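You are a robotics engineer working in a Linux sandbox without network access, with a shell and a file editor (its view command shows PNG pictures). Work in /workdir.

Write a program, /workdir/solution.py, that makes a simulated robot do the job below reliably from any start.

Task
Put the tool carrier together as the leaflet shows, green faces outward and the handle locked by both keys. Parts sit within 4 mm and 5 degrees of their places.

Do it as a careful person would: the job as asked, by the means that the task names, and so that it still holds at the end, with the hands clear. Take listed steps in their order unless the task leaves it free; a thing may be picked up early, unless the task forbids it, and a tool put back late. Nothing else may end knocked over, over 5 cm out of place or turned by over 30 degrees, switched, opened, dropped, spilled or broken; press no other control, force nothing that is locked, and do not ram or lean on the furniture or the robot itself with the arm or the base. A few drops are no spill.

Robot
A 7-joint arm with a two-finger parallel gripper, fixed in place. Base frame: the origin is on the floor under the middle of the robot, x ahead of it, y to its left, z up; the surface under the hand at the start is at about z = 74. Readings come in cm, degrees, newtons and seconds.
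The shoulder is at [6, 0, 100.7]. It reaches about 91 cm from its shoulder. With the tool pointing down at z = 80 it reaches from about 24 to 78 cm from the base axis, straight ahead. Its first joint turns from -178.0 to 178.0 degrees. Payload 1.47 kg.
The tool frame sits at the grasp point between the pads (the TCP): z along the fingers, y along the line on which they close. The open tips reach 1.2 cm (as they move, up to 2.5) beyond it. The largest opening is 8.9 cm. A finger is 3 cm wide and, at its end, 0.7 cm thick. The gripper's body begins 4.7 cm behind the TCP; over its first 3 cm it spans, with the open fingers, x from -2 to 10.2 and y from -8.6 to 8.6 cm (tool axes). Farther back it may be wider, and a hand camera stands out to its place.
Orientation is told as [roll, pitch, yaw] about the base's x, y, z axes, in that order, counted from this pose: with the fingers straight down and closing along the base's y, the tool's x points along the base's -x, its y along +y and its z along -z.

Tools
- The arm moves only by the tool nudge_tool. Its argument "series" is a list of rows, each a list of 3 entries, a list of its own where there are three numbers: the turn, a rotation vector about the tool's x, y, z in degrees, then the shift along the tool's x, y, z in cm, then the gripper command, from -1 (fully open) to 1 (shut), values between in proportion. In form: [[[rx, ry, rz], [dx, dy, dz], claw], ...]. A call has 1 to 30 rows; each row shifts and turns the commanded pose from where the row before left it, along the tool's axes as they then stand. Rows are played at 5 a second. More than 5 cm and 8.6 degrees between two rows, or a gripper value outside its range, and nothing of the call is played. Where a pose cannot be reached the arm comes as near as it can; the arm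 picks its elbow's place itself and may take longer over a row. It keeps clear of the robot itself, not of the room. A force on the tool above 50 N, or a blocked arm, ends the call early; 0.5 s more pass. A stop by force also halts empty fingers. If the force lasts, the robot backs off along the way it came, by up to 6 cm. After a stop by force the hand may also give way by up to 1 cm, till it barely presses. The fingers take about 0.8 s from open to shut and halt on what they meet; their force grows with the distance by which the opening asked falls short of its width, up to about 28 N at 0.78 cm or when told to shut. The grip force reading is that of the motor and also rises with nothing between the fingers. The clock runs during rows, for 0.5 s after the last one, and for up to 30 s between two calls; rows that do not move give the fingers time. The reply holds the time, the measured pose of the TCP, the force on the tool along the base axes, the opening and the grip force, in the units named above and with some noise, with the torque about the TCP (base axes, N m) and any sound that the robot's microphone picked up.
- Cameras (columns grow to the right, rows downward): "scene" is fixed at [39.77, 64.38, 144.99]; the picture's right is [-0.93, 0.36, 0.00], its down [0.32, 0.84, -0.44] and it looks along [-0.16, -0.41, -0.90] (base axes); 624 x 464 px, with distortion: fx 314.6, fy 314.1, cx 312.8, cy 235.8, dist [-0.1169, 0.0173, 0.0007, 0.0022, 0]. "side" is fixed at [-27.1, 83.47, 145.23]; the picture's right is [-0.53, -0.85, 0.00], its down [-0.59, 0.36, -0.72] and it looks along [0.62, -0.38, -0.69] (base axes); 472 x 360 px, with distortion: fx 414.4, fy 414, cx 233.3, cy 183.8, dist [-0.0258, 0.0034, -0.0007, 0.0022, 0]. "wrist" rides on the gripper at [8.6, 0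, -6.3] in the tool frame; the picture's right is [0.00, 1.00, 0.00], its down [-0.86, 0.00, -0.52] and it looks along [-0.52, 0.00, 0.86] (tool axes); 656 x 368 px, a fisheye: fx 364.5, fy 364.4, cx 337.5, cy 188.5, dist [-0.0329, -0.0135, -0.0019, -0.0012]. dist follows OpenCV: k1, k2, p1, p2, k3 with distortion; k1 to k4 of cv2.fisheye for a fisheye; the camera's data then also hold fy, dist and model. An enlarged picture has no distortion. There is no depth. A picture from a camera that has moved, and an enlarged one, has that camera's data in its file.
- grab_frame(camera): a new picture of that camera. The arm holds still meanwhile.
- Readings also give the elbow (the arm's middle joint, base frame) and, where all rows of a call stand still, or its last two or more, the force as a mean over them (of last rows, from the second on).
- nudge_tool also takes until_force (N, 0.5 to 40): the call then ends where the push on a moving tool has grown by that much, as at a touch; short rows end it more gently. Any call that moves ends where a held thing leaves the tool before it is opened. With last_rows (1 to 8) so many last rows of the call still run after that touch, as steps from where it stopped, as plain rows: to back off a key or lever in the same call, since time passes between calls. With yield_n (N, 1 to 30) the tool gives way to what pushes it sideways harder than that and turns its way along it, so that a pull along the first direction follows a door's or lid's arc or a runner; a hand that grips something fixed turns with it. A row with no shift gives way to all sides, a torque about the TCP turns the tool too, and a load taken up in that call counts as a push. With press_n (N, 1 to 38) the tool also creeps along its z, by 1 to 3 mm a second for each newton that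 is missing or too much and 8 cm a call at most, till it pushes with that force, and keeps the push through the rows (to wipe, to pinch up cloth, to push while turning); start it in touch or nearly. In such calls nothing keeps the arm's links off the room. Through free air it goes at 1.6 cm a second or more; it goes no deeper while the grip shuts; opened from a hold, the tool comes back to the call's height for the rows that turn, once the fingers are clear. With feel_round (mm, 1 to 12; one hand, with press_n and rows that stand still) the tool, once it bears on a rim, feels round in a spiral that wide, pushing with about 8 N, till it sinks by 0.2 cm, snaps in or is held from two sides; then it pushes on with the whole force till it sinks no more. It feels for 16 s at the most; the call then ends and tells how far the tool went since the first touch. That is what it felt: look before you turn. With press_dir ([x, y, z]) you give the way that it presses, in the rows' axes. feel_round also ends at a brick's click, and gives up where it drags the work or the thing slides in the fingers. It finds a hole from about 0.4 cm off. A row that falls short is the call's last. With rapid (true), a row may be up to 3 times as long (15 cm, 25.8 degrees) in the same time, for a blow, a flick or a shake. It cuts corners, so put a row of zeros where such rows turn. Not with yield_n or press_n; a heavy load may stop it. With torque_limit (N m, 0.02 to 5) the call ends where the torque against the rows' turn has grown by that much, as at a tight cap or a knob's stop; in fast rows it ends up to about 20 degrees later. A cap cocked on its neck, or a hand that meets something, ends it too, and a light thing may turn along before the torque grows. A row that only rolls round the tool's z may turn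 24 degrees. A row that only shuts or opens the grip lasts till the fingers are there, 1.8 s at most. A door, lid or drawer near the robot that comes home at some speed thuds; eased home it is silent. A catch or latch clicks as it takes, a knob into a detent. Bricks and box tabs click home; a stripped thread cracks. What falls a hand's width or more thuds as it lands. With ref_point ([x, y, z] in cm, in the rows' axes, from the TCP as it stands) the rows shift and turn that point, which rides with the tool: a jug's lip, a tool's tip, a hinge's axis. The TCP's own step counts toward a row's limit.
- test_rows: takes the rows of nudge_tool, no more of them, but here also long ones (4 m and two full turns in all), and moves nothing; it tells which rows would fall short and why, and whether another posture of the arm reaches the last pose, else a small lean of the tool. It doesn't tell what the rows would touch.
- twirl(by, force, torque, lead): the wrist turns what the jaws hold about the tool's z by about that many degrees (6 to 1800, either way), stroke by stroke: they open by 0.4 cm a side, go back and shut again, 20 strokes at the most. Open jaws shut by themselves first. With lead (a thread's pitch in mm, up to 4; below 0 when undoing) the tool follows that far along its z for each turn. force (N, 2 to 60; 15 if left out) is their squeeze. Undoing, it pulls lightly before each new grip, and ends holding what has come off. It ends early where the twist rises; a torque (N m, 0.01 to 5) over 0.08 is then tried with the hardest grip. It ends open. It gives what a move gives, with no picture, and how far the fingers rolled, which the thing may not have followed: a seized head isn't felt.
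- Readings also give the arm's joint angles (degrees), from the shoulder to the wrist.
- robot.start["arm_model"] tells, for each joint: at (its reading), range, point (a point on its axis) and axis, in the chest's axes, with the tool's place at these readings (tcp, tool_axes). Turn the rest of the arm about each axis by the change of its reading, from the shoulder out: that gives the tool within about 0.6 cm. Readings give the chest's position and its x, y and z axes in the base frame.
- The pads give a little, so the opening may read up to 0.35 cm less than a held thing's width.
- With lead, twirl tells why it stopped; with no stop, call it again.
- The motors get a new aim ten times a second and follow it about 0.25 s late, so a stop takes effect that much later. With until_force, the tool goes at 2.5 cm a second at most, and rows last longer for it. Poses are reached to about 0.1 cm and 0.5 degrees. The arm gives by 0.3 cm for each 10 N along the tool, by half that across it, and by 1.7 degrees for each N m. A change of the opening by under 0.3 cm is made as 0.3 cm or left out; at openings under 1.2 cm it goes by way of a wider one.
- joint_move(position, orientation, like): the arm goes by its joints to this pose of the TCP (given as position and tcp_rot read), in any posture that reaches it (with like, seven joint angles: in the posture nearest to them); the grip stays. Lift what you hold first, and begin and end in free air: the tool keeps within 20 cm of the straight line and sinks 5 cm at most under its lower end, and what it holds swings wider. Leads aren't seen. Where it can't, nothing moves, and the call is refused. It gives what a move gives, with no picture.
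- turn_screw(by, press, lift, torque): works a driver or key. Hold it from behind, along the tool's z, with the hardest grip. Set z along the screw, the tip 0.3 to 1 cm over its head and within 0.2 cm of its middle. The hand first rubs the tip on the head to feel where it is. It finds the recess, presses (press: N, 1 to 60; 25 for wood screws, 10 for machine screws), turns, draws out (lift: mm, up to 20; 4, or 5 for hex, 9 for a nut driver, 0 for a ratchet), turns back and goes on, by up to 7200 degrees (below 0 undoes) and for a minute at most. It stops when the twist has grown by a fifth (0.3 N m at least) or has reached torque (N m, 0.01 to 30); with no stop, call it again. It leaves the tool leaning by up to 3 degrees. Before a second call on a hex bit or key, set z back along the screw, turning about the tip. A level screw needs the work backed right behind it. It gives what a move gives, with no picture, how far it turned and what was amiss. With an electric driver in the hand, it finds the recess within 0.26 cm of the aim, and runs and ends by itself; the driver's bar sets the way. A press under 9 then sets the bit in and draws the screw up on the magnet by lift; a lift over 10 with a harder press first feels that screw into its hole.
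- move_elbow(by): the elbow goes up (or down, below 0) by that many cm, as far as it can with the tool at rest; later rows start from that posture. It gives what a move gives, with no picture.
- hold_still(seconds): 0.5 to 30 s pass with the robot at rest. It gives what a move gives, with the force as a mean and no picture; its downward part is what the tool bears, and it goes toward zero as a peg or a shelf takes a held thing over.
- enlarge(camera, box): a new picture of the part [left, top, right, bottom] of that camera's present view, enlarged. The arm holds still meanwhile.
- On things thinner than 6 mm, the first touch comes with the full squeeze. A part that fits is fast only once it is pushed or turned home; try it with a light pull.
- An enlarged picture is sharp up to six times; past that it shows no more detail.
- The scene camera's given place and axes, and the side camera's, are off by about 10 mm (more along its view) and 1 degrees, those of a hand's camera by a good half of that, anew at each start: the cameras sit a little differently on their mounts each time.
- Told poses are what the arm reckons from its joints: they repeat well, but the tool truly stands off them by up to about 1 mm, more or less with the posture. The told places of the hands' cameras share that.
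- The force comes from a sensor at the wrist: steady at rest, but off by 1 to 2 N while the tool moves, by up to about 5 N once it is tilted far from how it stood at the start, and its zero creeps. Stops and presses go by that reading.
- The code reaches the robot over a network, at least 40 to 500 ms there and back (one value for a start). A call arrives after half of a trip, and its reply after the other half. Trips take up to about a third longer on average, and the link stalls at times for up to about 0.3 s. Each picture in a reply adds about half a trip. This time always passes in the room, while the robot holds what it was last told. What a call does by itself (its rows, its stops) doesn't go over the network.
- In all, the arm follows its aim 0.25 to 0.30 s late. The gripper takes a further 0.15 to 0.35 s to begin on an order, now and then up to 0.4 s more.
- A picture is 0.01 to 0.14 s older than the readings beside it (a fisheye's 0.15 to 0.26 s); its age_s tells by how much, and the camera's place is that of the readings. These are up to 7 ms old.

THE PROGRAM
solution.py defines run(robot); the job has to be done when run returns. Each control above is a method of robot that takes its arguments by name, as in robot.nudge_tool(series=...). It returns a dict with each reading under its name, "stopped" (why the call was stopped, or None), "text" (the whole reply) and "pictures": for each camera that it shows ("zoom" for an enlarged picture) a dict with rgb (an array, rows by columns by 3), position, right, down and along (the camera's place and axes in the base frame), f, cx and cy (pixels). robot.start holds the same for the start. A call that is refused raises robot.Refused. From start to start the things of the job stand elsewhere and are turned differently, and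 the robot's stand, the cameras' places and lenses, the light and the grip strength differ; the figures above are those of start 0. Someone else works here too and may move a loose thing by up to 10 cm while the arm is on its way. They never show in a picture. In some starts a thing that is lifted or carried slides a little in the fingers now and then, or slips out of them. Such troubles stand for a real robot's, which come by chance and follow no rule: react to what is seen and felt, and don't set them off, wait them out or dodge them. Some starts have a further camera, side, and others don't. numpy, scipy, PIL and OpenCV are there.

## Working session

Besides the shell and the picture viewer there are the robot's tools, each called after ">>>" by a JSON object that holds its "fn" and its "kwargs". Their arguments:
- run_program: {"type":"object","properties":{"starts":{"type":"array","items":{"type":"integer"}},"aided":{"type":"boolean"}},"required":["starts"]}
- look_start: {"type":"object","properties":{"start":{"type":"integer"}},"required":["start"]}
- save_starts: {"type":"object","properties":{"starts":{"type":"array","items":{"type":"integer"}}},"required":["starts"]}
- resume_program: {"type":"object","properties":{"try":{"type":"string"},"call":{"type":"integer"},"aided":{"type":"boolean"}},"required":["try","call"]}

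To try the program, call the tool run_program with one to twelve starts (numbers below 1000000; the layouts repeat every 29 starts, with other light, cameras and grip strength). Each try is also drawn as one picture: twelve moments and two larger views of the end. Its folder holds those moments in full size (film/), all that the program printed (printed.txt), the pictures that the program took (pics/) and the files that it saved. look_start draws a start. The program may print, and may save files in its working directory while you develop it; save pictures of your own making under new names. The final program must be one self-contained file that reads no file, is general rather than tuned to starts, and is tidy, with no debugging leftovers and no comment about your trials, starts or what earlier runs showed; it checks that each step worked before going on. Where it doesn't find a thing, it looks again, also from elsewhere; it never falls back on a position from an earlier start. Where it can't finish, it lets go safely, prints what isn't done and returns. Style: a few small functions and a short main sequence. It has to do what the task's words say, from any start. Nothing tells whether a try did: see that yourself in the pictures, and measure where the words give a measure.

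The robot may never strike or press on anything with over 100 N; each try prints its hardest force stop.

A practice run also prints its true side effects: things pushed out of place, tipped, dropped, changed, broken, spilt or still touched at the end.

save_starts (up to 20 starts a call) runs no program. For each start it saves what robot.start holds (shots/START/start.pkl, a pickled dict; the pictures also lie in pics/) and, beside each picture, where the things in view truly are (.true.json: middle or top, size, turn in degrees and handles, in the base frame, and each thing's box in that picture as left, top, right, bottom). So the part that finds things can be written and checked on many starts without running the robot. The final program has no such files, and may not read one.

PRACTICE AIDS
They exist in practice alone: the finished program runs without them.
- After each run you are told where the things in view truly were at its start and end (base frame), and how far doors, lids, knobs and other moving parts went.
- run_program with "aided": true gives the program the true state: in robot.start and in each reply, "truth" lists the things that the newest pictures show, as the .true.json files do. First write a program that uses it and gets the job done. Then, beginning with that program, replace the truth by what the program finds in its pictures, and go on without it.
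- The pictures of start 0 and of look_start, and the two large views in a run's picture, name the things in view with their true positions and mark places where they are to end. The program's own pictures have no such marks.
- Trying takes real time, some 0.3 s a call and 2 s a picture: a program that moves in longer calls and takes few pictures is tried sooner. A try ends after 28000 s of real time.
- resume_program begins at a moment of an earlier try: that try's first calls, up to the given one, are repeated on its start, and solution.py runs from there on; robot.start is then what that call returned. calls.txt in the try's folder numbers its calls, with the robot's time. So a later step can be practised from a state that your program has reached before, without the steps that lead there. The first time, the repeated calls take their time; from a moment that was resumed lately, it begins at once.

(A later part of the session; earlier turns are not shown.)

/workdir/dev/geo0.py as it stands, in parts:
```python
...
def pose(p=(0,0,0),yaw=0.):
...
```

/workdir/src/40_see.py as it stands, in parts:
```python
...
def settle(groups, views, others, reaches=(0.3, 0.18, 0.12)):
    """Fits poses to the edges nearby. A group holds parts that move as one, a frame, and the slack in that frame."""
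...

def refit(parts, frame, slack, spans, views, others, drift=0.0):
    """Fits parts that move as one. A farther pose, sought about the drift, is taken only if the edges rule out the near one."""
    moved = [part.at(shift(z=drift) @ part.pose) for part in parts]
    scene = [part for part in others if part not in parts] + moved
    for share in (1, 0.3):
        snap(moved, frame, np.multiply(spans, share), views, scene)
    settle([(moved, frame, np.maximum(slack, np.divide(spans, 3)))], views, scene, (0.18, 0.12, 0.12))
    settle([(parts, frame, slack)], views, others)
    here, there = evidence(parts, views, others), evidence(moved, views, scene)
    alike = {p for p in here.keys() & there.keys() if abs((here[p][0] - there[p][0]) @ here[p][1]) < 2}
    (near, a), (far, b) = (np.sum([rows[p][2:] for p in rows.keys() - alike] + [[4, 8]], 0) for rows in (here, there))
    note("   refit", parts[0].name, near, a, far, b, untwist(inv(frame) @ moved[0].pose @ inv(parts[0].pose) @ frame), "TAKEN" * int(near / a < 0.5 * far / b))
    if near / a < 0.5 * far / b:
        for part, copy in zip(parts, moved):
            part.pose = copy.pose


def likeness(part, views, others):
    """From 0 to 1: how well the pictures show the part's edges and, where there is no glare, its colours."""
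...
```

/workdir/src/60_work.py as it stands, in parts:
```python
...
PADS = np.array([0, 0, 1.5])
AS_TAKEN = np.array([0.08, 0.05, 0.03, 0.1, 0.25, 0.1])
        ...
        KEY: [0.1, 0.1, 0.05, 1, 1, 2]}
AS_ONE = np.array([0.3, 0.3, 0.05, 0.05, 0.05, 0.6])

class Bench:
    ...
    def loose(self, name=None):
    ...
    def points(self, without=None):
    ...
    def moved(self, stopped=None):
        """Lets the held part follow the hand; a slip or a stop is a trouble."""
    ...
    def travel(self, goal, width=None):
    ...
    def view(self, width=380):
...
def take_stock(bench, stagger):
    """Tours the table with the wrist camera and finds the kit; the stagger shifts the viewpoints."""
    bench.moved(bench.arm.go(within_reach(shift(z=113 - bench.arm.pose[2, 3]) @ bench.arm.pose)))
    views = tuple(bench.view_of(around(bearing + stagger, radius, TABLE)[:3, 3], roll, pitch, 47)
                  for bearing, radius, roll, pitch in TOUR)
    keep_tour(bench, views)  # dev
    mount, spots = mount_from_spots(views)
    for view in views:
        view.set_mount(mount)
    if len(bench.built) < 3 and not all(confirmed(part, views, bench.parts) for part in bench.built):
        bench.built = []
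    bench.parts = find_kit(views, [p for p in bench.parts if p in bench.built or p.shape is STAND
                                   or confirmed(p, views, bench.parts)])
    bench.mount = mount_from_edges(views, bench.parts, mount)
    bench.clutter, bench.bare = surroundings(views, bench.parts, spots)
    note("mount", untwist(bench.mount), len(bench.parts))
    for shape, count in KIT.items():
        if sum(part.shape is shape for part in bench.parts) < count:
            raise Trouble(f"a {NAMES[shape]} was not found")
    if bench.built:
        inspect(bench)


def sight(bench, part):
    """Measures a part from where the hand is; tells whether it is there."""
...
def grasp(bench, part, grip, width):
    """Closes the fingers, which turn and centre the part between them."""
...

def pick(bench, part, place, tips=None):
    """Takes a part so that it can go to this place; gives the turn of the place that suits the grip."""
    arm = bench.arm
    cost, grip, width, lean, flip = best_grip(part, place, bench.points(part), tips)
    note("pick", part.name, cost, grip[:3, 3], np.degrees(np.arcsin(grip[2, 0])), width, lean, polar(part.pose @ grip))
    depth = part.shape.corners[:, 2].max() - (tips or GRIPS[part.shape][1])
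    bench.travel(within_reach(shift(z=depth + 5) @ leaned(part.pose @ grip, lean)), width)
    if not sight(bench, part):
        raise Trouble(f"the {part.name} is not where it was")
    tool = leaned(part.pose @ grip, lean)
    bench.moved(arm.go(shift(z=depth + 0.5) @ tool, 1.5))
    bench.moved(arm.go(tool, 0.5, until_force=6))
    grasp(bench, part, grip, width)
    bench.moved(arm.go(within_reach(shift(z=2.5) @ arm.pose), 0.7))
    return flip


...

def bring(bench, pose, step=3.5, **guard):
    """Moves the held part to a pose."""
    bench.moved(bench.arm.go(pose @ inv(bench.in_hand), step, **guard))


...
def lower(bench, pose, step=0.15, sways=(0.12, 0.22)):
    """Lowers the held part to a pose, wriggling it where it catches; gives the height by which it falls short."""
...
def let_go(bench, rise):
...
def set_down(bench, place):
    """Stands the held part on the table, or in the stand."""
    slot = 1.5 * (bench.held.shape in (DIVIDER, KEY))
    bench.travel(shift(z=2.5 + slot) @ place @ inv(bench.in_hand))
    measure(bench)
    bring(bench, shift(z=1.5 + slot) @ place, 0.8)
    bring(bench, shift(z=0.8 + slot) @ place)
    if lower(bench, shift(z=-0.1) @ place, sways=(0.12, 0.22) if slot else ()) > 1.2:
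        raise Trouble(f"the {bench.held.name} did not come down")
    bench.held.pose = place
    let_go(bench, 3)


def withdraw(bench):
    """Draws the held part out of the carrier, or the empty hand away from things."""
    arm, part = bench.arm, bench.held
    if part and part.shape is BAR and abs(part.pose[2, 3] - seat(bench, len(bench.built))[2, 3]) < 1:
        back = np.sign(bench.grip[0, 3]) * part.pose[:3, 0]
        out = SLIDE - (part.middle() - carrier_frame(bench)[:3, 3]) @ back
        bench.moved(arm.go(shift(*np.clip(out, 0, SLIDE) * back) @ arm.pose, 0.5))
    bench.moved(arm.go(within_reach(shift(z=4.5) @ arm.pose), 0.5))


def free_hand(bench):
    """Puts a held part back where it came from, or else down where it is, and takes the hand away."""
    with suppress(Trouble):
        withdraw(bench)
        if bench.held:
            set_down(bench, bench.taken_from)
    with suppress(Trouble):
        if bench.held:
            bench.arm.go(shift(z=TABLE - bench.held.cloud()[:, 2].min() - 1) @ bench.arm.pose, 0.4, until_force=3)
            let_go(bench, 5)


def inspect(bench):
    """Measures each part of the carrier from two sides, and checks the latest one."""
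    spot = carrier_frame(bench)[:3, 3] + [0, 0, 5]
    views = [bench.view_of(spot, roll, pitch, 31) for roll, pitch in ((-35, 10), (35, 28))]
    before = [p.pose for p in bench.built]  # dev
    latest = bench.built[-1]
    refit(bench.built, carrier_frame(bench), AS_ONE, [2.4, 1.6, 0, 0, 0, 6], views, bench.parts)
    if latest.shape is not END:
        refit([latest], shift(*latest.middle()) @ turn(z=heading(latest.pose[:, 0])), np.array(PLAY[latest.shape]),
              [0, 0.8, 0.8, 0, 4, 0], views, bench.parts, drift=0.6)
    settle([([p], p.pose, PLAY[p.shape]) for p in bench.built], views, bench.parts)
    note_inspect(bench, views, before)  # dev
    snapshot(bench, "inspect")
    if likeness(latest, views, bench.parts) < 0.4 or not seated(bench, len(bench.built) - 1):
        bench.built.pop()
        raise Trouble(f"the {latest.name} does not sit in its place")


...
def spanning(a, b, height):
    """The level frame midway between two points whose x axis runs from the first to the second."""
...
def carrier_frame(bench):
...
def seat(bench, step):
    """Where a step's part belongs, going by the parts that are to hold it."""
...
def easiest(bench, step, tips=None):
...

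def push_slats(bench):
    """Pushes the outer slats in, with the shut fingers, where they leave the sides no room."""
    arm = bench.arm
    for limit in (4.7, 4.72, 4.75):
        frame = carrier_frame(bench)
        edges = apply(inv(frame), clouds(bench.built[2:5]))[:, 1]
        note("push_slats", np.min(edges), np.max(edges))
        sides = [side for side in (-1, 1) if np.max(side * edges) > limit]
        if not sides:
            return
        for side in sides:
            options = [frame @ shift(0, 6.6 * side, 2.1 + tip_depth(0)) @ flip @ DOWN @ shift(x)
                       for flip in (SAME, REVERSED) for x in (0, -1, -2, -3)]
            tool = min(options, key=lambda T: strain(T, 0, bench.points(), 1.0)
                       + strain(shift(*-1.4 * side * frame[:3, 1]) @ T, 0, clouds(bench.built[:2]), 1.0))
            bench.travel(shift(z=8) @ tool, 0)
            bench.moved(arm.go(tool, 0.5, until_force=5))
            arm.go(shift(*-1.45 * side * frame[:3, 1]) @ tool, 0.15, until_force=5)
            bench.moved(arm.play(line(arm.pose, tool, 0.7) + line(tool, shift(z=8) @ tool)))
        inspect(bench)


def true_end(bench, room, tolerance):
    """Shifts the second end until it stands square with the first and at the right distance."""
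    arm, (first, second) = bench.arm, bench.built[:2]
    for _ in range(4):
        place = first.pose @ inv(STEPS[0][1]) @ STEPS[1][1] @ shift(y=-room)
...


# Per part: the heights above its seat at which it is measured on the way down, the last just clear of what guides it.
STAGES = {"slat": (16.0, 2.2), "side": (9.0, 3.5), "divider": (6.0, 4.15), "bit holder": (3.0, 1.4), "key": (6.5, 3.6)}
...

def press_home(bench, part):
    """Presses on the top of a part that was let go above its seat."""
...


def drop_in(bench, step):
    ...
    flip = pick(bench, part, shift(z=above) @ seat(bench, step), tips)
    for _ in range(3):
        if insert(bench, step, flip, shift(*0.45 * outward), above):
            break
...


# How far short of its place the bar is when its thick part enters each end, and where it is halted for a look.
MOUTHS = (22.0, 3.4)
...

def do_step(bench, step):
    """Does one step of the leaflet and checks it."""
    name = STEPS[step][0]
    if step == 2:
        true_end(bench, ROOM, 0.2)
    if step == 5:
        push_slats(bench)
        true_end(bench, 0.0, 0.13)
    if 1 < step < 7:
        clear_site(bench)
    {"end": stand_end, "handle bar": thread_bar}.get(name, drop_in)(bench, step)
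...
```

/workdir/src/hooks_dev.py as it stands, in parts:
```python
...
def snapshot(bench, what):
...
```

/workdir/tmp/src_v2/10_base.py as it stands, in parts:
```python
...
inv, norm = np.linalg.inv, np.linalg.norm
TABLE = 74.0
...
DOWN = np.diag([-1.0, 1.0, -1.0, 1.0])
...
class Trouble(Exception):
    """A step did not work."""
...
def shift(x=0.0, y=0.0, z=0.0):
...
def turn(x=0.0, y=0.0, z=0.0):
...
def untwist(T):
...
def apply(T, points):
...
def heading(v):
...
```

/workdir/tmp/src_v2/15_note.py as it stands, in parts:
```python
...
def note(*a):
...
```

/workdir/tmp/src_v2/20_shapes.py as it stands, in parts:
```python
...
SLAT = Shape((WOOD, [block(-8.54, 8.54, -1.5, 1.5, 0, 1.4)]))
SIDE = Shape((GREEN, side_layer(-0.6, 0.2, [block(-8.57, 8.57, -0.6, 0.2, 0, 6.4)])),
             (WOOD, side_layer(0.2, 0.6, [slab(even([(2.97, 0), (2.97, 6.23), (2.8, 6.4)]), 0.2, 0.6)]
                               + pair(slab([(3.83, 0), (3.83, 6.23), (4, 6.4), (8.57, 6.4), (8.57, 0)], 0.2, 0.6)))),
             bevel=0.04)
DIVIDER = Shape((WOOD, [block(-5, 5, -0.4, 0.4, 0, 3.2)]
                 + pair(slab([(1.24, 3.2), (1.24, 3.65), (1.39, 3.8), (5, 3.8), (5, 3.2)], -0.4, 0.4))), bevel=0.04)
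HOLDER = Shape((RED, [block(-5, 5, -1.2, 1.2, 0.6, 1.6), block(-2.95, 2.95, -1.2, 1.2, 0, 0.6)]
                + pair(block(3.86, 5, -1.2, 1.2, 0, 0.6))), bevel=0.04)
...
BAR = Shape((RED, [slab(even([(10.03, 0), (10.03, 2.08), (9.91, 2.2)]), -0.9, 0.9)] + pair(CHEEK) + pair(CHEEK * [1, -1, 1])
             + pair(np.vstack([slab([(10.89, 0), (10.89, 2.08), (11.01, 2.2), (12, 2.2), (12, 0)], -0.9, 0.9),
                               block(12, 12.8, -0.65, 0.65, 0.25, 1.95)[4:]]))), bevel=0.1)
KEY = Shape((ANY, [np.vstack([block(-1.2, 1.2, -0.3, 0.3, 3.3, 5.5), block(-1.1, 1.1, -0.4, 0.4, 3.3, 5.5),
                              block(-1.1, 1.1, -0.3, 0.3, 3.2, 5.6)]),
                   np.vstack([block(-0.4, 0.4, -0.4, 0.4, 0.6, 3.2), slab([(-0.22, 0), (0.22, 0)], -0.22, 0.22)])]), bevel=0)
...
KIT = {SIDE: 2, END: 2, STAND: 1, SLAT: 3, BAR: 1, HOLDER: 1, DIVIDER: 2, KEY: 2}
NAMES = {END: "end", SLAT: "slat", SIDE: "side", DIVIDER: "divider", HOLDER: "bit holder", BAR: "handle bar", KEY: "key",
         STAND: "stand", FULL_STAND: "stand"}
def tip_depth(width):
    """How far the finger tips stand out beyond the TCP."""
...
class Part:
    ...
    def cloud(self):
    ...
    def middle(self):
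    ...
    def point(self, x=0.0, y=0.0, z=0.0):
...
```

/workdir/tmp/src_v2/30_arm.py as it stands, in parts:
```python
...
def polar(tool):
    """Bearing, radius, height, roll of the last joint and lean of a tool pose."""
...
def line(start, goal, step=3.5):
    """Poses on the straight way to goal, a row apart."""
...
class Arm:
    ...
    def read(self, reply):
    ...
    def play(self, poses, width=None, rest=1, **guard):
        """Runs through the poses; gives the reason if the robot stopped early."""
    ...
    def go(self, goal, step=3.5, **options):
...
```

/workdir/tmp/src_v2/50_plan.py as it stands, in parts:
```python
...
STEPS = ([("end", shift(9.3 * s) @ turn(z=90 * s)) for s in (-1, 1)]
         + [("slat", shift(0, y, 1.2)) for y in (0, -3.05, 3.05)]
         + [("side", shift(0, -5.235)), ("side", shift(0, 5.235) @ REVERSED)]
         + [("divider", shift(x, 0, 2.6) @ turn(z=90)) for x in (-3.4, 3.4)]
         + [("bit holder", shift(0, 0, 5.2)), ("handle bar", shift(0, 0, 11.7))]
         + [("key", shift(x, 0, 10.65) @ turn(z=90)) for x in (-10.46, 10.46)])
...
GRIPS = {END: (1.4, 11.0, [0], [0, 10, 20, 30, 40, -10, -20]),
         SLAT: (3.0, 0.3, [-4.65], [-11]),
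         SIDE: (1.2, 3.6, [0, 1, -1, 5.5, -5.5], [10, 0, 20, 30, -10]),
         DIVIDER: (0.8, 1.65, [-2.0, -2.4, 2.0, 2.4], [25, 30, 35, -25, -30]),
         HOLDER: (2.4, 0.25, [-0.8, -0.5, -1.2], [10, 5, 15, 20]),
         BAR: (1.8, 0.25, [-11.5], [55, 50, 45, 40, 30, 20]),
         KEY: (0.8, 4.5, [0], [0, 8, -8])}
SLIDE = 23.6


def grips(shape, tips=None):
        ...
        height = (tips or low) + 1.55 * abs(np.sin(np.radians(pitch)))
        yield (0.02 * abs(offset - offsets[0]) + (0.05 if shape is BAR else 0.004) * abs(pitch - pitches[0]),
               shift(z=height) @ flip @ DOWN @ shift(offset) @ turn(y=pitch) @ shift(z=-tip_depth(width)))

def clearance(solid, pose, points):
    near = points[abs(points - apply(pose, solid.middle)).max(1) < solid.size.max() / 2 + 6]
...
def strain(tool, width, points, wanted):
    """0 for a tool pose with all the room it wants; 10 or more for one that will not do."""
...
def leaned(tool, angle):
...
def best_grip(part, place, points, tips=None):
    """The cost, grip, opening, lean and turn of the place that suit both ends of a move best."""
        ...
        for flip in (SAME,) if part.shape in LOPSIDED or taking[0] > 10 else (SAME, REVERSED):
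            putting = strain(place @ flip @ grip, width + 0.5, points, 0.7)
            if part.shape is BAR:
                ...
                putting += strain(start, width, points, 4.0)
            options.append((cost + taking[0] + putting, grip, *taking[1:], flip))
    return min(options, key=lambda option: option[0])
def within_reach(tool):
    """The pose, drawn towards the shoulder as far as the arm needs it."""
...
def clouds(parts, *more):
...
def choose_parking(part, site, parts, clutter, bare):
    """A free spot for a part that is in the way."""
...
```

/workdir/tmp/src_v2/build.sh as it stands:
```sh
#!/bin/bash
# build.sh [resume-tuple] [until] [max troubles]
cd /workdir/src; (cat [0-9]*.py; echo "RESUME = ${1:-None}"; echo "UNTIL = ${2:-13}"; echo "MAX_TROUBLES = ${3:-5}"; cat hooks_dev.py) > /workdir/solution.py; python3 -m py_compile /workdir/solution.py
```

```bash
cd /workdir; python3 - <<'E'
def edit(path):
    global s,p
    if 'p' in globals(): open(p,'w').write(s)
    p=path; s=open(p).read() if path else ''
def rep(a,b):
    global s
    assert s.count(a)>=1,a
    s=s.replace(a,b)
def between(a,b,new):
    global s
    i=s.index(a); j=s.index(b,i); s=s[:i]+new+s[j:]
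edit('src/40_see.py')
rep('def refit(parts, frame, slack, spans, views, others, drift=0.0):','def refit(parts, frame, slack, spans, views, others, drift=0.0, odds=2.0):')
rep('''A farther pose, sought about the drift, is taken only if the edges rule out the near one.''','''A farther pose, sought about the drift, must beat the near one by these odds.''')
rep('near / a < 0.5 * far / b','far / b > odds * near / a')
edit('src/50_plan.py')
rep('BAR: (1.8, 0.25, [-11.5], [55, 50, 45, 40, 30, 20]),','BAR: (1.8, 0.25, [-2.7], [40, 45, 30, 20, 10, 0]),')
rep('SLIDE = 23.6\n','''# How far the bar is from its place when it sets out, and when it balances in the first end.
SLIDE, BALANCE = 23.6, 9.3
''')
rep('(0.05 if shape is BAR else 0.004)','(0.03 if shape is BAR else 0.004)')
rep('''def clearance(''','''def by_tail(grip):
    """The bar's second grip: farther back, where it stays outside of the end, and deeper."""
    return shift(9.2 * np.sign(grip[0, 3]), 0, -0.35 - 1.55 * abs(grip[2, 0])) @ grip


def clearance(''')
between('            putting = strain(place @ flip @ grip','            options.append((cost + taking','''            tools = [grip]
            if part.shape is BAR:
                tools = [shift(SLIDE * np.sign(grip[0, 3])) @ grip, by_tail(grip)]
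            putting = sum(strain(place @ flip @ tool, width + 0.5, points, 0.7) for tool in tools)
''')
edit('src/60_work.py')
rep('AS_ONE = np.array([0.3, 0.3, 0.05, 0.05, 0.05, 0.6])','AS_ONE = np.array([0.3, 0.3, 0.02, 0.03, 0.03, 0.6])')
between('def pick(','def bring(','''def take(bench, part, grip, width, lean=0):
    """Comes down on a part from above, after a last look at it, and grips it."""
    arm = bench.arm
    depth = part.cloud()[:, 2].max() - apply(part.pose @ grip, np.array([0, 0, tip_depth(width)]))[2] + 1.55 * abs(grip[2, 0])
    bench.travel(within_reach(shift(z=depth + 5) @ leaned(part.pose @ grip, lean)), width)
    if not sight(bench, part):
        raise Trouble(f"the {part.name} is not where it was")
    tool = leaned(part.pose @ grip, lean)
    bench.moved(arm.go(shift(z=depth + 0.5) @ tool, 1.5))
    bench.moved(arm.go(tool, 0.5, until_force=6))
    grasp(bench, part, grip, width)


def pick(bench, part, place, tips=None):
    """Lifts a part so that it can go to this place; gives the turn of the place that suits the grip."""
    cost, grip, width, lean, flip = best_grip(part, place, bench.points(part), tips)
    note("pick", part.name, cost, grip[:3, 3], np.degrees(np.arcsin(grip[2, 0])), width, lean, polar(part.pose @ grip))
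    take(bench, part, grip, width, lean)
    bench.moved(bench.arm.go(within_reach(shift(z=2.5) @ bench.arm.pose), 0.7))
    return flip


def measure(bench, odds=2.0):
    """Measures how the held part sits in the fingers, and where the carrier stands as seen from here.

    Only the short parts show enough edges to follow a slide in the fingers; the others level out as they land.
    """
    part, views = bench.held, [bench.view()]
    part.pose = bench.arm.pose @ bench.as_taken
    before, ref = bench.as_taken, bench.built[0].pose if bench.built else np.eye(4)  # dev
    pads = shift(*apply(bench.arm.pose, PADS)) @ turn(z=heading(part.pose[:, 0]))
    if part.shape in (DIVIDER, HOLDER, KEY):
        refit([part], pads, AS_TAKEN, [0.5 * (part.shape is not KEY), 0, 0.6, 0, 8, 0], views, bench.parts, -0.4, odds)
    else:
        settle([([part], pads, AS_TAKEN)], views, bench.parts)
    if bench.built:
        refit(bench.built, carrier_frame(bench), AS_ONE, [3.0 if part.shape is BAR else 0.8, 0.8, 0, 0, 0, 2.5], views, bench.parts)
    bench.in_hand = inv(bench.arm.pose) @ part.pose
    note("  measure", likeness(part, views, bench.parts), untwist(inv(pads) @ part.pose @ inv(bench.arm.pose @ before) @ pads), "carrier", untwist(inv(bench.site) @ bench.built[0].pose @ inv(ref) @ bench.site) if bench.built else "")
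    snapshot(bench, "measure")


''')
between('def withdraw(','def inspect(','''def withdraw(bench):
    """Draws the held part out of the carrier, or the empty hand away. A bar that is half in is left balanced."""
    arm, part = bench.arm, bench.held
    if part and part.shape is BAR and abs(part.pose[2, 3] - seat(bench, len(bench.built))[2, 3]) < 1:
        back = np.sign(bench.grip[0, 3]) * part.pose[:3, 0]
        short = (part.middle() - carrier_frame(bench)[:3, 3]) @ back
        half_in = abs(bench.grip[0, 3]) > BALANCE
        if short < SLIDE + 1:
            bench.moved(arm.go(shift(*((BALANCE if half_in else SLIDE + 1) - short) * back) @ arm.pose, 0.5))
        if half_in:
            let_go(bench, 1)
    bench.moved(arm.go(within_reach(shift(z=4.5) @ arm.pose), 0.5))


def free_hand(bench):
    """Puts a held part back where it came from, or else down where it is, and takes the hand away."""
    with suppress(Trouble):
        withdraw(bench)
        if bench.held and bench.held.shape is DIVIDER:
            set_down(bench, choose_parking(bench.held, carrier_frame(bench), bench.parts, bench.clutter, bench.bare))
        elif bench.held:
            set_down(bench, bench.taken_from)
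    with suppress(Trouble):
        if bench.held:
            bench.arm.go(shift(z=TABLE - bench.held.cloud()[:, 2].min() - 1) @ bench.arm.pose, 0.4, until_force=3)
            let_go(bench, 5)


''')
rep('slot = 1.5 * (bench.held.shape in (DIVIDER, KEY))','slot = 1.5 * (bench.held.shape is KEY)')
between('def push_slats(','def true_end(','''def push_slat(bench, side):
    """Pushes an outer slat in, with the shut fingers, where it leaves a side no room."""
    arm = bench.arm
    for limit in (4.6, 4.7):
        frame = carrier_frame(bench)
        edge = np.max(side * apply(inv(frame), clouds(bench.built[2:5]))[:, 1])
        note("push_slat", edge)
        if edge < limit:
            return
        inward = shift(*-1.47 * side * frame[:3, 1])
        options = [frame @ shift(0, 6.6 * side, 2.1 + tip_depth(0)) @ flip @ DOWN @ shift(x)
                   for flip in (SAME, REVERSED) for x in (0, -1, -2, -3)]
        tool = min(options, key=lambda T: strain(T, 0, bench.points(), 1.0) + strain(inward @ T, 0, clouds(bench.built[:2]), 1.0))
        bench.travel(shift(z=8) @ tool, 0)
        bench.moved(arm.go(tool, 0.5, until_force=5))
        arm.go(inward @ tool, 0.15, until_force=5)
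        bench.moved(arm.play(line(arm.pose, tool, 0.7) + line(tool, shift(z=8) @ tool)))
        inspect(bench)


''')
between('# Per part: the heights above','def press_home(','''# Per part, above its seat: the heights of two looks, the last just clear of its guides, and the height where they have it.
STAGES = {SLAT: (16.0, 2.2, 1.3), SIDE: (9.0, 3.5, 2.1), DIVIDER: (6.0, 4.15, 3.0), HOLDER: (3.0, 1.4, 0.5), KEY: (6.5, 3.6, 2.6)}


def insert(bench, step, flip, aside, above, odds):
    """Brings the held part down towards its seat, looking twice on the way; tells whether its guides have it."""
    high, low, guided = STAGES[bench.held.shape]
    bench.travel(shift(z=high) @ aside @ seat(bench, step) @ flip @ inv(bench.in_hand))
    measure(bench, odds)
    place = aside @ seat(bench, step) @ flip
    bring(bench, shift(z=high - 0.5) @ place)
    if lower(bench, shift(z=low + 0.8) @ place, 0.5, sways=()) > 0.8:
        return False
    measure(bench, odds)
    place = aside @ seat(bench, step) @ flip
    bring(bench, shift(z=low + 0.4) @ place)
    bring(bench, shift(z=low) @ place)
    sways = () if bench.held.shape is SLAT else (0.12, 0.22, 0.35)
    return lower(bench, shift(z=above or -0.06) @ place, 0.15 if low > 2 else 0.08, sways) < guided


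''')
rep('''    for _ in range(3):
        if insert(bench, step, flip, shift(*0.45 * outward), above):''','''    for odds in (2.0, 1.05):
        if insert(bench, step, flip, shift(*0.45 * outward), above, odds):''')
between('# How far short of its place the bar','def do_step(','''# Offsets of the bar's tip, sideways and upwards from the floor of the hole, that are tried in turn where it catches.
TIP_OFFSETS = ((0, 0.24), (0, 0.12), (0, 0.38), (0.1, 0.24), (-0.1, 0.24), (0, 0.0), (0, 0.52))


def slide_bar(bench, back, length, aside, gently):
    """Shifts the held bar aside and slides it on by this length; tells whether something holds it back."""
    arm, before = bench.arm, bench.arm.force
    aim = shift(*aside - back * (aside @ back + 0.12 * np.sign(length))) @ arm.aim
    goal = shift(*-back * (length + (aim - arm.pose)[:3, 3] @ back)) @ aim
    stopped = arm.play([aim] + line(aim, goal, 0.1 if gently else 0.3), rest=3, until_force=1.8 if gently else 5)
    bench.moved()
    note("  slide", length, aside, "force", (arm.force - before) @ back, arm.force - before, bench.arm.reply["torque"], bool(stopped))
    return bool(stopped) or (arm.force - before) @ back > 0.9


def feed_bar(bench, mouth, stops, raised):
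    """Slides the held bar from stop to stop; where it catches at the mouth of a hole, it is drawn back and tried aside.

    Mouth and stops say how far short of its place the bar is; raised(height) is the move that lifts its tip off the floor.
    """
    arm, bar, tail = bench.arm, bench.held, np.sign(bench.grip[0, 3])
    caught, catches, free = False, 0, arm.force
    for _ in range(20):
        measure(bench)
        home = seat(bench, len(bench.built)) @ shift(z=-0.2)
        home = home @ (SAME if home[:3, 0] @ bar.pose[:3, 0] > 0 else REVERSED)
        back, short = tail * home[:3, 0], tail * (inv(home) @ bar.pose)[0, 3]
        if abs(short - stops[-1]) < 0.12:
            return
        caught = caught and -0.45 < short - mouth < 1.25
        catches += caught
        if catches == len(TIP_OFFSETS):
            break
        stop = next((stop for stop in stops if stop < short - 0.3 + 0.4 * caught), stops[-1])
        note("  bar", short, stop, caught, catches)
        if short > mouth - 0.45 or stop >= BALANCE:
            short = mouth + 1.1 if caught or short > SLIDE - 0.4 else short
            sideways, height = TIP_OFFSETS[catches]
            lined_up = home @ raised(height) @ shift(tail * short, sideways)
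            bring(bench, lined_up, 0.4, rest=3)
            aside = np.clip(apply(lined_up, np.array([-12 * tail, 0, 0])) - bar.point(-12 * tail), -0.1, 0.1) * (short > mouth > stop)
            free = arm.force
        else:
            aside = home[:3, 1] * np.clip(0.05 * (arm.force - free) @ home[:3, 1], -0.2, 0.2)
        caught = slide_bar(bench, back, short - stop, aside * [1, 1, stop >= BALANCE], short > mouth > stop)
    raise Trouble("the handle bar catches in a hole")


def thread_bar(bench, step):
    """Feeds the bar into the first end until it balances there, then takes it by its tail and feeds it home."""
    bar = easiest(bench, step)
    if bar.pose[2, 3] < seat(bench, step)[2, 3] - 1:
        flip = pick(bench, bar, seat(bench, step))
        bench.travel(seat(bench, step) @ flip @ shift(np.sign(bench.grip[0, 3]) * SLIDE) @ inv(bench.in_hand))
        feed_bar(bench, 22.0, (21.4, 15.0, BALANCE), lambda height: shift(z=height))
        resting = spanning(bar.point(-1), bar.point(1), seat(bench, step)[2, 3] - 0.2)
        bring(bench, resting, 0.1)
        bar.pose, bench.grip = resting, by_tail(bench.grip)
        let_go(bench, 2)
    take(bench, bar, bench.grip, GRIPS[BAR][0] + 2)
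    edge = shift(10 * np.sign(bench.grip[0, 3]))
    feed_bar(bench, 3.4, (4.6, 2.8, 1.4, 0.0), lambda height: edge @ turn(y=np.degrees(height / 186 * edge[0, 3])) @ inv(edge))
    bench.built.append(bar)
    let_go(bench, 3)


''')
rep('''    if step == 5:
        push_slats(bench)
        true_end(bench, 0.0, 0.13)
''','''    if step == 5:
        true_end(bench, 0.0, 0.13)
    if name == "side":
        push_slat(bench, np.sign(STEPS[step][1][1, 3]))
''')
rep('''    for shape, count in KIT.items():
        if sum(part.shape is shape for part in bench.parts) < count:
            raise Trouble(f"a {NAMES[shape]} was not found")
    if bench.built:
        inspect(bench)
''','''    if bench.built:
        inspect(bench)
    elif stagger == 0 and len(bench.parts) < sum(KIT.values()):
        raise Trouble("not all parts were found")
''')
rep('''    name = STEPS[step][0]
    if step == 2:''','''    name = STEPS[step][0]
    if len(bench.loose(name)) < 1 + (step == 0):
        raise Trouble(f"the {name} was not found")
    if step == 2:''')
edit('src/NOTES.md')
E
src/build.sh "('027_start10',10)" 13 2; grep "== state 10" runs/027_start{8,10,11}/log.txt | cut -c1-60
```

```text
runs/027_start8/log.txt:== state 10 call 294 time 685.90 cpu
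runs/027_start8/log.txt:== state 10 call 388 time 912.90 cpu
runs/027_start8/log.txt:== state 10 call 466 time 1095.50 cp
runs/027_start8/log.txt:== state 10 call 560 time 1314.30 cp
runs/027_start10/log.txt:== state 10 call 295 time 703.80 cp
runs/027_start10/log.txt:== state 10 call 393 time 942.70 cp
runs/027_start10/log.txt:== state 10 call 490 time 1177.60 c
runs/027_start11/log.txt:== state 10 call 292 time 755.80 cp
runs/027_start11/log.txt:== state 10 call 410 time 1066.00 c
```

```bash
cd /workdir; wc -l src/*; cat src/build.sh; cat src/10_base.py src/15_note.py src/20_shapes.py
```

```text
   76 src/10_base.py
    8 src/15_note.py
  164 src/20_shapes.py
  114 src/30_arm.py
  427 src/40_see.py
  195 src/50_plan.py
  510 src/60_work.py
    6 src/NOTES.md
    3 src/build.sh
   26 src/hooks_bar.py
   70 src/hooks_dev.py
   18 src/hooks_elbow.py
   17 src/hooks_hand.py
   21 src/hooks_ramp.py
   17 src/hooks_survey.py
 1672 total
#!/bin/bash
# build.sh [resume-tuple] [until] [max troubles]
cd /workdir/src; (cat [0-9]*.py; echo "RESUME = ${1:-None}"; echo "UNTIL = ${2:-13}"; echo "MAX_TROUBLES = ${3:-5}"; cat hooks_dev.py) > /workdir/solution.py; python3 -m py_compile /workdir/solution.py
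"""Puts the wooden tool carrier together in the order of its leaflet.

Lengths are in cm, angles in degrees, and a pose is a 4 x 4 matrix in the base frame.
"""
from contextlib import suppress
from functools import lru_cache
from itertools import combinations, permutations, product

import cv2
import numpy as np
from scipy import fft, ndimage
from scipy.optimize import least_squares
from scipy.spatial import ConvexHull, cKDTree
from scipy.spatial.transform import Rotation

inv, norm = np.linalg.inv, np.linalg.norm

TABLE = 74.0
SHOULDER = np.array([6.0, 0.0, 100.7])
FULL_OPEN = 8.88
DOWN = np.diag([-1.0, 1.0, -1.0, 1.0])
CAMERA = np.array([[0, -0.8561, -0.5168, 8.635], [1, 0, 0, 0], [0, -0.5168, 0.8561, -6.32], [0, 0, 0, 1]])


class Trouble(Exception):
    """A step did not work."""


# ---------------------------------------------------------------- poses

def shift(x=0.0, y=0.0, z=0.0):
    T = np.eye(4)
    T[:3, 3] = x, y, z
    return T


def turn(x=0.0, y=0.0, z=0.0):
    T = np.eye(4)
    T[:3, :3] = Rotation.from_rotvec([x, y, z], degrees=True).as_matrix()
    return T


def twist(v):
    return shift(*v[:3]) @ turn(*v[3:])


def untwist(T):
    return np.r_[T[:3, 3], Rotation.from_matrix(T[:3, :3]).as_rotvec(degrees=True)]


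def apply(T, points):
    return points @ T[:3, :3].T + T[:3, 3]


def unit(v):
    return v / (norm(v, axis=-1, keepdims=True) + 1e-12)


def wrap(angle):
    return (angle + 180) % 360 - 180


def heading(v):
    return np.degrees(np.arctan2(v[1], v[0]))


def gap(A, B):
    """Distance and angle between two poses."""
    v = untwist(inv(A) @ B)
    return norm(v[:3]), norm(v[3:])


def around(bearing, radius, z):
    return shift(*SHOULDER[:2], z) @ turn(z=bearing) @ shift(radius)


LOG = []


def note(*a):
    LOG.append(" ".join(np.array2string(x, precision=2, suppress_small=True) if isinstance(x, np.ndarray) else
                        "%.2f" % x if isinstance(x, (float, np.floating)) else str(x) for x in a).replace("np.float64", ""))


# ---------------------------------------------------------------- shapes

WOOD, GREEN, RED, ANY = range(4)


def slab(profile, y0, y1):
    """Corners of a convex (x, z) profile drawn out along y."""
    return np.array([(x, y, z) for x, z in profile for y in (y0, y1)], float)


def block(x0, x1, y0, y1, z0, z1):
    return slab(product((x0, x1), (z0, z1)), y0, y1)


def pair(corners):
    return [corners, corners * [-1, 1, 1]]


def even(half):
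    return half + [(-x, z) for x, z in half]


class Solid:
    """A body of convex pieces, each with a colour."""

    def __init__(self, *groups):
        self.pieces = [p for _, pieces in groups for p in pieces]
        self.colours = [colour for colour, pieces in groups for _ in pieces]
        self.planes = [np.unique(ConvexHull(p).equations.round(6) + 0.0, axis=0) for p in self.pieces]
        self.corners = np.vstack(self.pieces)
        self.size = np.ptp(self.corners, axis=0)
        self.middle = (self.corners.min(0) + self.corners.max(0)) / 2
        self.firsts = np.cumsum([0] + [len(p) for p in self.planes[:-1]])
        self.all_planes = np.vstack(self.planes)

    def distances(self, points):
        """How far each point lies outside each piece."""
        return np.maximum.reduceat(points @ self.all_planes[:, :3].T + self.all_planes[:, 3], self.firsts, axis=1)

    def hides(self, points, eye):
        """Which points the body hides from the eye."""
        height = points @ self.all_planes[:, :3].T + self.all_planes[:, 3] + 0.02
        slope = (eye - points) @ self.all_planes[:, :3].T + 1e-12
        enter = np.maximum.reduceat(np.where(slope < 0, -height / slope, 0), self.firsts, axis=1)
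        leave = np.minimum.reduceat(np.where(slope > 0, -height / slope, 1), self.firsts, axis=1)
        return (np.maximum(enter, 0) < np.minimum(leave, 1)).any(1)


class Shape(Solid):
    """A solid with points along its edges (to see it by) and on its skin (to keep clear of it)."""

    def __init__(self, *groups, bevel=0.06):
        super().__init__(*groups)
        self.bevel = bevel
        self.edges = np.vstack([self.edge_points(k) for k in range(len(self.pieces))])
        skins = [self.skin_points(k) for k in range(len(self.pieces))]
        self.skin = np.vstack(skins)
        self.skin_colours = np.repeat(self.colours, [len(s) for s in skins])
        self.cloud = np.vstack([self.corners, self.edges[::10, 0], self.skin[:, 0]])

    def edge_points(self, k):
        """Rows of point, direction and the two face normals; seams within one colour are left out."""
        corners, planes, rows = self.pieces[k], self.planes[k], []
        on = abs(corners @ planes[:, :3].T + planes[:, 3]) < 1e-3
        for i, j in combinations(range(len(planes)), 2):
            ends = corners[on[:, i] & on[:, j]]
            if len(ends) == 2 and norm(ends[1] - ends[0]) > 0.38:
                length, way = norm(ends[1] - ends[0]), unit(ends[1] - ends[0])
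                for s in np.linspace(0.12, length - 0.12, int(7 + 12 * length ** 0.75)):
                    rows.append([ends[0] + s * way, way, planes[i, :3], planes[j, :3]])
        rows = np.array(rows)
        real = np.ones(len(rows), bool)
        for a, b in ((rows[:, 2], rows[:, 3]), (rows[:, 3], rows[:, 2])):
            beyond = rows[:, 0] + 0.04 * unit(b - a * (a * b).sum(1, keepdims=True)) - 0.02 * a
            real &= self.distances(beyond)[:, np.equal(self.colours, self.colours[k])].min(1) > 0
        return rows[real]

    def skin_points(self, k):
        """Rows of point and normal."""
        corners, rows = self.pieces[k], []
        spans = zip(corners.min(0), corners.max(0))
        grid = np.array(list(product(*[np.linspace(a + 0.2, b - 0.2, int(1.5 + b - a)) for a, b in spans])))
        for plane in self.planes[k]:
            points = grid - (grid @ plane[:3] + plane[3])[:, None] * plane[:3]
            points = points[np.unique(np.round(points / 0.8), axis=0, return_index=True)[1]]
            bare = self.distances(points + 0.05 * plane[:3]).min(1) > 0
            rows += [[p, plane[:3]] for p in points[bare & (self.distances(points)[:, k] < 1e-3)]]
        return np.array(rows).reshape(-1, 2, 3)


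def side_layer(y0, y1, middle):
    return (middle + pair(block(8.57, 10.03, y0, y1, 3.2, 6.4))
            + pair(slab([(10.03, 0), (11.4, 0), (11.4, 6), (11, 6.4), (10.03, 6.4)], y0, y1)))


# Every part stands on z = 0, is longest along x and is gripped across y.
END = Shape((WOOD, [block(-6.8, 6.8, -0.7, 0.7, 0, 3.2), block(-4.55, 4.55, 0.7, 2.1, 0, 1.2),
                    slab(even([(4.6, 3.2), (4.6, 6.4), (4.3, 7.85), (3.11, 11.5)]), -0.7, 0.7),
                    slab(even([(2.26, 14.1), (2.19, 14.3), (1.45, 15)]), -0.7, 0.7)]
             + pair(slab([(1.1, 11.5), (3.11, 11.5), (2.26, 14.1), (1.1, 14.1)], -0.7, 0.7))
             + pair(slab([(5.87, 3.2), (6.8, 3.2), (6.8, 6.2), (6.6, 6.4), (6.07, 6.4), (5.87, 6.2)], -0.7, 0.7))),
            bevel=0.08)
SLAT = Shape((WOOD, [block(-8.54, 8.54, -1.5, 1.5, 0, 1.4)]))
SIDE = Shape((GREEN, side_layer(-0.6, 0.2, [block(-8.57, 8.57, -0.6, 0.2, 0, 6.4)])),
             (WOOD, side_layer(0.2, 0.6, [slab(even([(2.97, 0), (2.97, 6.23), (2.8, 6.4)]), 0.2, 0.6)]
                               + pair(slab([(3.83, 0), (3.83, 6.23), (4, 6.4), (8.57, 6.4), (8.57, 0)], 0.2, 0.6)))),
             bevel=0.04)
DIVIDER = Shape((WOOD, [block(-5, 5, -0.4, 0.4, 0, 3.2)]
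                 + pair(slab([(1.24, 3.2), (1.24, 3.65), (1.39, 3.8), (5, 3.8), (5, 3.2)], -0.4, 0.4))), bevel=0.04)
HOLDER = Shape((RED, [block(-5, 5, -1.2, 1.2, 0.6, 1.6), block(-2.95, 2.95, -1.2, 1.2, 0, 0.6)]
                + pair(block(3.86, 5, -1.2, 1.2, 0, 0.6))), bevel=0.04)
CHEEK = slab([(0.43, 0), (0.43, 2.08), (0.55, 2.2), (0.9, 2.2), (0.9, 0)], 9.8, 11.1)[:, [1, 0, 2]]
BAR = Shape((RED, [slab(even([(10.03, 0), (10.03, 2.08), (9.91, 2.2)]), -0.9, 0.9)] + pair(CHEEK) + pair(CHEEK * [1, -1, 1])
             + pair(np.vstack([slab([(10.89, 0), (10.89, 2.08), (11.01, 2.2), (12, 2.2), (12, 0)], -0.9, 0.9),
                               block(12, 12.8, -0.65, 0.65, 0.25, 1.95)[4:]]))), bevel=0.1)
KEY = Shape((ANY, [np.vstack([block(-1.2, 1.2, -0.3, 0.3, 3.3, 5.5), block(-1.1, 1.1, -0.4, 0.4, 3.3, 5.5),
                              block(-1.1, 1.1, -0.3, 0.3, 3.2, 5.6)]),
                   np.vstack([block(-0.4, 0.4, -0.4, 0.4, 0.6, 3.2), slab([(-0.22, 0), (0.22, 0)], -0.22, 0.22)])]), bevel=0)
STAND = Shape((WOOD, [block(-8.4, 8.4, -3.8, 3.8, 0, 1.9)]), bevel=0.04)
IN_STAND = [(shape, shift(x, y, 0.5)) for shape, x in ((DIVIDER, -2.4), (KEY, 6.4)) for y in (-2.4, 2.4)]
FULL_STAND = Shape((WOOD, STAND.pieces), *[(s.colours[0], [apply(T, p) for p in s.pieces]) for s, T in IN_STAND])
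LOPSIDED = END, SIDE, FULL_STAND
KIT = {SIDE: 2, END: 2, STAND: 1, SLAT: 3, BAR: 1, HOLDER: 1, DIVIDER: 2, KEY: 2}
NAMES = {END: "end", SLAT: "slat", SIDE: "side", DIVIDER: "divider", HOLDER: "bit holder", BAR: "handle bar", KEY: "key",
         STAND: "stand", FULL_STAND: "stand"}


def tip_depth(width):
    """How far the finger tips stand out beyond the TCP."""
    return np.sqrt(5.5 ** 2 - (width / 2 - 0.83) ** 2) - 2.97


@lru_cache(None)
def gripper(width):
    """The hand in the tool's axes: fingers, knuckles, body, wrist and camera."""
    y, z = width / 2, tip_depth(width)
    knuckle = y + 5.25 - 0.13 * width
    finger = [block(-1.55, 1.55, y, y + 0.7, z - 1.2, z), block(-1.55, 1.55, y, y + 1.5, z - 4.4, z - 0.85),
              np.vstack([block(-1.55, 1.55, y + 0.3, y + 1.7, z - 6, z - 4), block(-1.55, 1.55, y, y + 3.2, -6, z - 5.9)]),
              block(-0.65, 0.65, y + 2, knuckle, -7.5, z - 6.2 - 0.12 * width)]
    body = [np.vstack([block(-2.5, 2.5, -5.1, 5.1, -6, -4.7), block(-3.75, 3.75, -4.6, 4.6, -15, -14)]),
            block(-3.8, 3.8, -5.2, 5.2, -30, -15), block(-5.6, -3, -1.6, 1.6, -12, -8.3),
            slab([(7.2, -7.7), (8.5, -9.8), (10.75, -8.55), (9.5, -6.5)], -1.25, 1.25),
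            slab([(3, -12.7), (3, -11.4), (8, -8.6), (8, -9.5)], -0.5, 0.5)]
    return Solid((ANY, finger + [p * [1, -1, 1] for p in finger] + body))


class Part:
    def __init__(self, name, shape, pose):
        self.name, self.shape, self.pose = name, shape, pose

    def cloud(self):
        return apply(self.pose, self.shape.cloud)

    def middle(self):
        return apply(self.pose, self.shape.middle)

    def point(self, x=0.0, y=0.0, z=0.0):
        return apply(self.pose, np.array([x, y, z]))

    def at(self, pose):
        return Part(self.name, self.shape, pose)
```

```bash
cd /workdir; cat src/30_arm.py
```

```text
# ---------------------------------------------------------------- the arm

def wrist_joint(tool):
    """Where the joint before the last lies: behind the hand and towards the shoulder."""
    axis = tool[:3, 2]
    behind = tool[:3, 3] - 24.7 * axis
    return behind + 7.6 * unit(np.cross(axis, np.cross(SHOULDER - behind, axis)))


def spare_reach(tool):
    """How much farther the arm could stretch, or fold, with the tool at this pose."""
    wrist = wrist_joint(tool) - SHOULDER
    return min(64.9 - norm(wrist), norm(wrist[:2]) - 16, norm(tool[:2, 3] - SHOULDER[:2]) - 21)


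def polar(tool):
    """Bearing, radius, height, roll of the last joint and lean of a tool pose."""
    offset = tool[:3, 3] - SHOULDER
    bearing = heading(offset)
    axis = (turn(z=-bearing) @ tool)[:3, 2]
    lean = unit(np.cross([0, 0, -1], axis)) * np.degrees(np.arccos(np.clip(-axis[2], -1, 1)))
    roll = heading((turn(*-lean) @ turn(z=-bearing) @ tool)[:3, 0])
    return np.array([bearing, norm(offset[:2]), tool[2, 3], roll, *lean[:2]])


def unpolar(v):
    return around(*v[:3]) @ turn(*v[4:]) @ turn(z=v[3] + 180) @ DOWN


def aimed(spot, roll, pitch, height):
    """The tool pose at which the camera looks at a spot from this far above it."""
    tool = turn(z=heading(spot - SHOULDER) + roll + 180) @ DOWN @ turn(y=pitch)
    camera = tool @ CAMERA
    return shift(*(spot - camera[:3, 3] + camera[:3, 2] * height / camera[2, 2])) @ tool


def line(start, goal, step=3.5):
    """Poses on the straight way to goal, a row apart."""
    distance, angle = gap(start, goal)
    n = max(1, int(np.ceil(max(distance / step, angle / min(8.0, 4 * step)))))
    v = untwist(inv(start) @ goal)
    return [start @ twist(v * k / n) for k in range(1, n + 1)]


def sweep(start, goal):
    """Poses on a straight way that turns the tool so that the last joint stays in its range."""
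    a, b = polar(start), polar(goal)

    def between(t):
        offset = start[:3, 3] * (1 - t) + goal[:3, 3] * t - SHOULDER
        return unpolar([heading(offset), max(norm(offset[:2]), min(a[1], b[1], 42)), *(a + (b - a) * t)[2:]])

    steps = np.array([gap(between(k / 8), between((k + 1) / 8)) for k in range(8)])
    n = max(1, int(np.ceil(8 * (steps / [4.0, 7.5]).max())))
    return [between(k / n) for k in range(1, n + 1)]


class Arm:
    """Plays poses as rows and keeps the latest readings."""

    def __init__(self, robot):
        self.robot = robot
        self.width = FULL_OPEN
        self.read(robot.start)
        self.aim = self.pose

    def read(self, reply):
        self.reply = reply
        lean = Rotation.from_euler("xyz", reply["tcp_rot"], degrees=True).as_rotvec(degrees=True)
        self.pose = shift(*reply["position"]) @ turn(*lean) @ DOWN
        self.opening = reply["opening"]
        self.force = np.array(reply["ft_force"])
        return reply["stopped"]

    def play(self, poses, width=None, rest=1, **guard):
        """Runs through the poses; gives the reason if the robot stopped early."""
        self.width = self.width if width is None else width
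        claw = float(np.clip(1 - 2 * self.width / FULL_OPEN, -1, 1))
        poses = [self.aim] + list(poses)
        steps = [untwist(inv(a) @ b) for a, b in zip(poses, poses[1:])] + [np.zeros(6)] * rest
        rows = [[v[3:].tolist(), v[:3].tolist(), claw] for v in steps]
        for k in range(0, len(rows), 30):
            stopped = self.read(self.robot.nudge_tool(series=rows[k:k + 30], **guard))
            if stopped:
                break
        # The motors leave out the very smallest steps; asking for these again would only make them hunt.
        way, spin = untwist(inv(self.pose) @ poses[-1]).reshape(2, 3)
        self.aim = self.pose @ shift(*unit(way) * min(norm(way) / 2, 0.04)) @ turn(*unit(spin) * min(norm(spin), 0.28))
        return stopped

    def go(self, goal, step=3.5, **options):
        stopped = self.play(line(self.pose, goal, step), **options)
        note("   go", untwist(inv(goal) @ self.pose), self.force, stopped and stopped[:60] or "")
        return stopped

    def jaws(self, width):
        self.play([], width)

    def raise_elbow(self):
        """Brings the elbow back to the top if it has drifted to one side. The hand must be well clear of things."""
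        if abs(self.reply["joint angles"][2]) > 30:
            bearing, _, _, roll = polar(self.pose)[:4]
            with suppress(self.robot.Refused):
                self.read(self.robot.joint_move(position=self.reply["position"], orientation=self.reply["tcp_rot"],
                                                like=[bearing, 20, 0, 90, 0, 70, -roll]))
                self.aim = self.pose
            note("   elbow", self.reply["joint angles"])

    def picture(self, width):
        """The middle of the wrist camera's view, this many pixels wide and free of distortion."""
        box = [337 - width // 2, 0, 337 + width // 2, 368]
        return self.robot.enlarge(camera="wrist", box=box)["pictures"]["zoom"]
```

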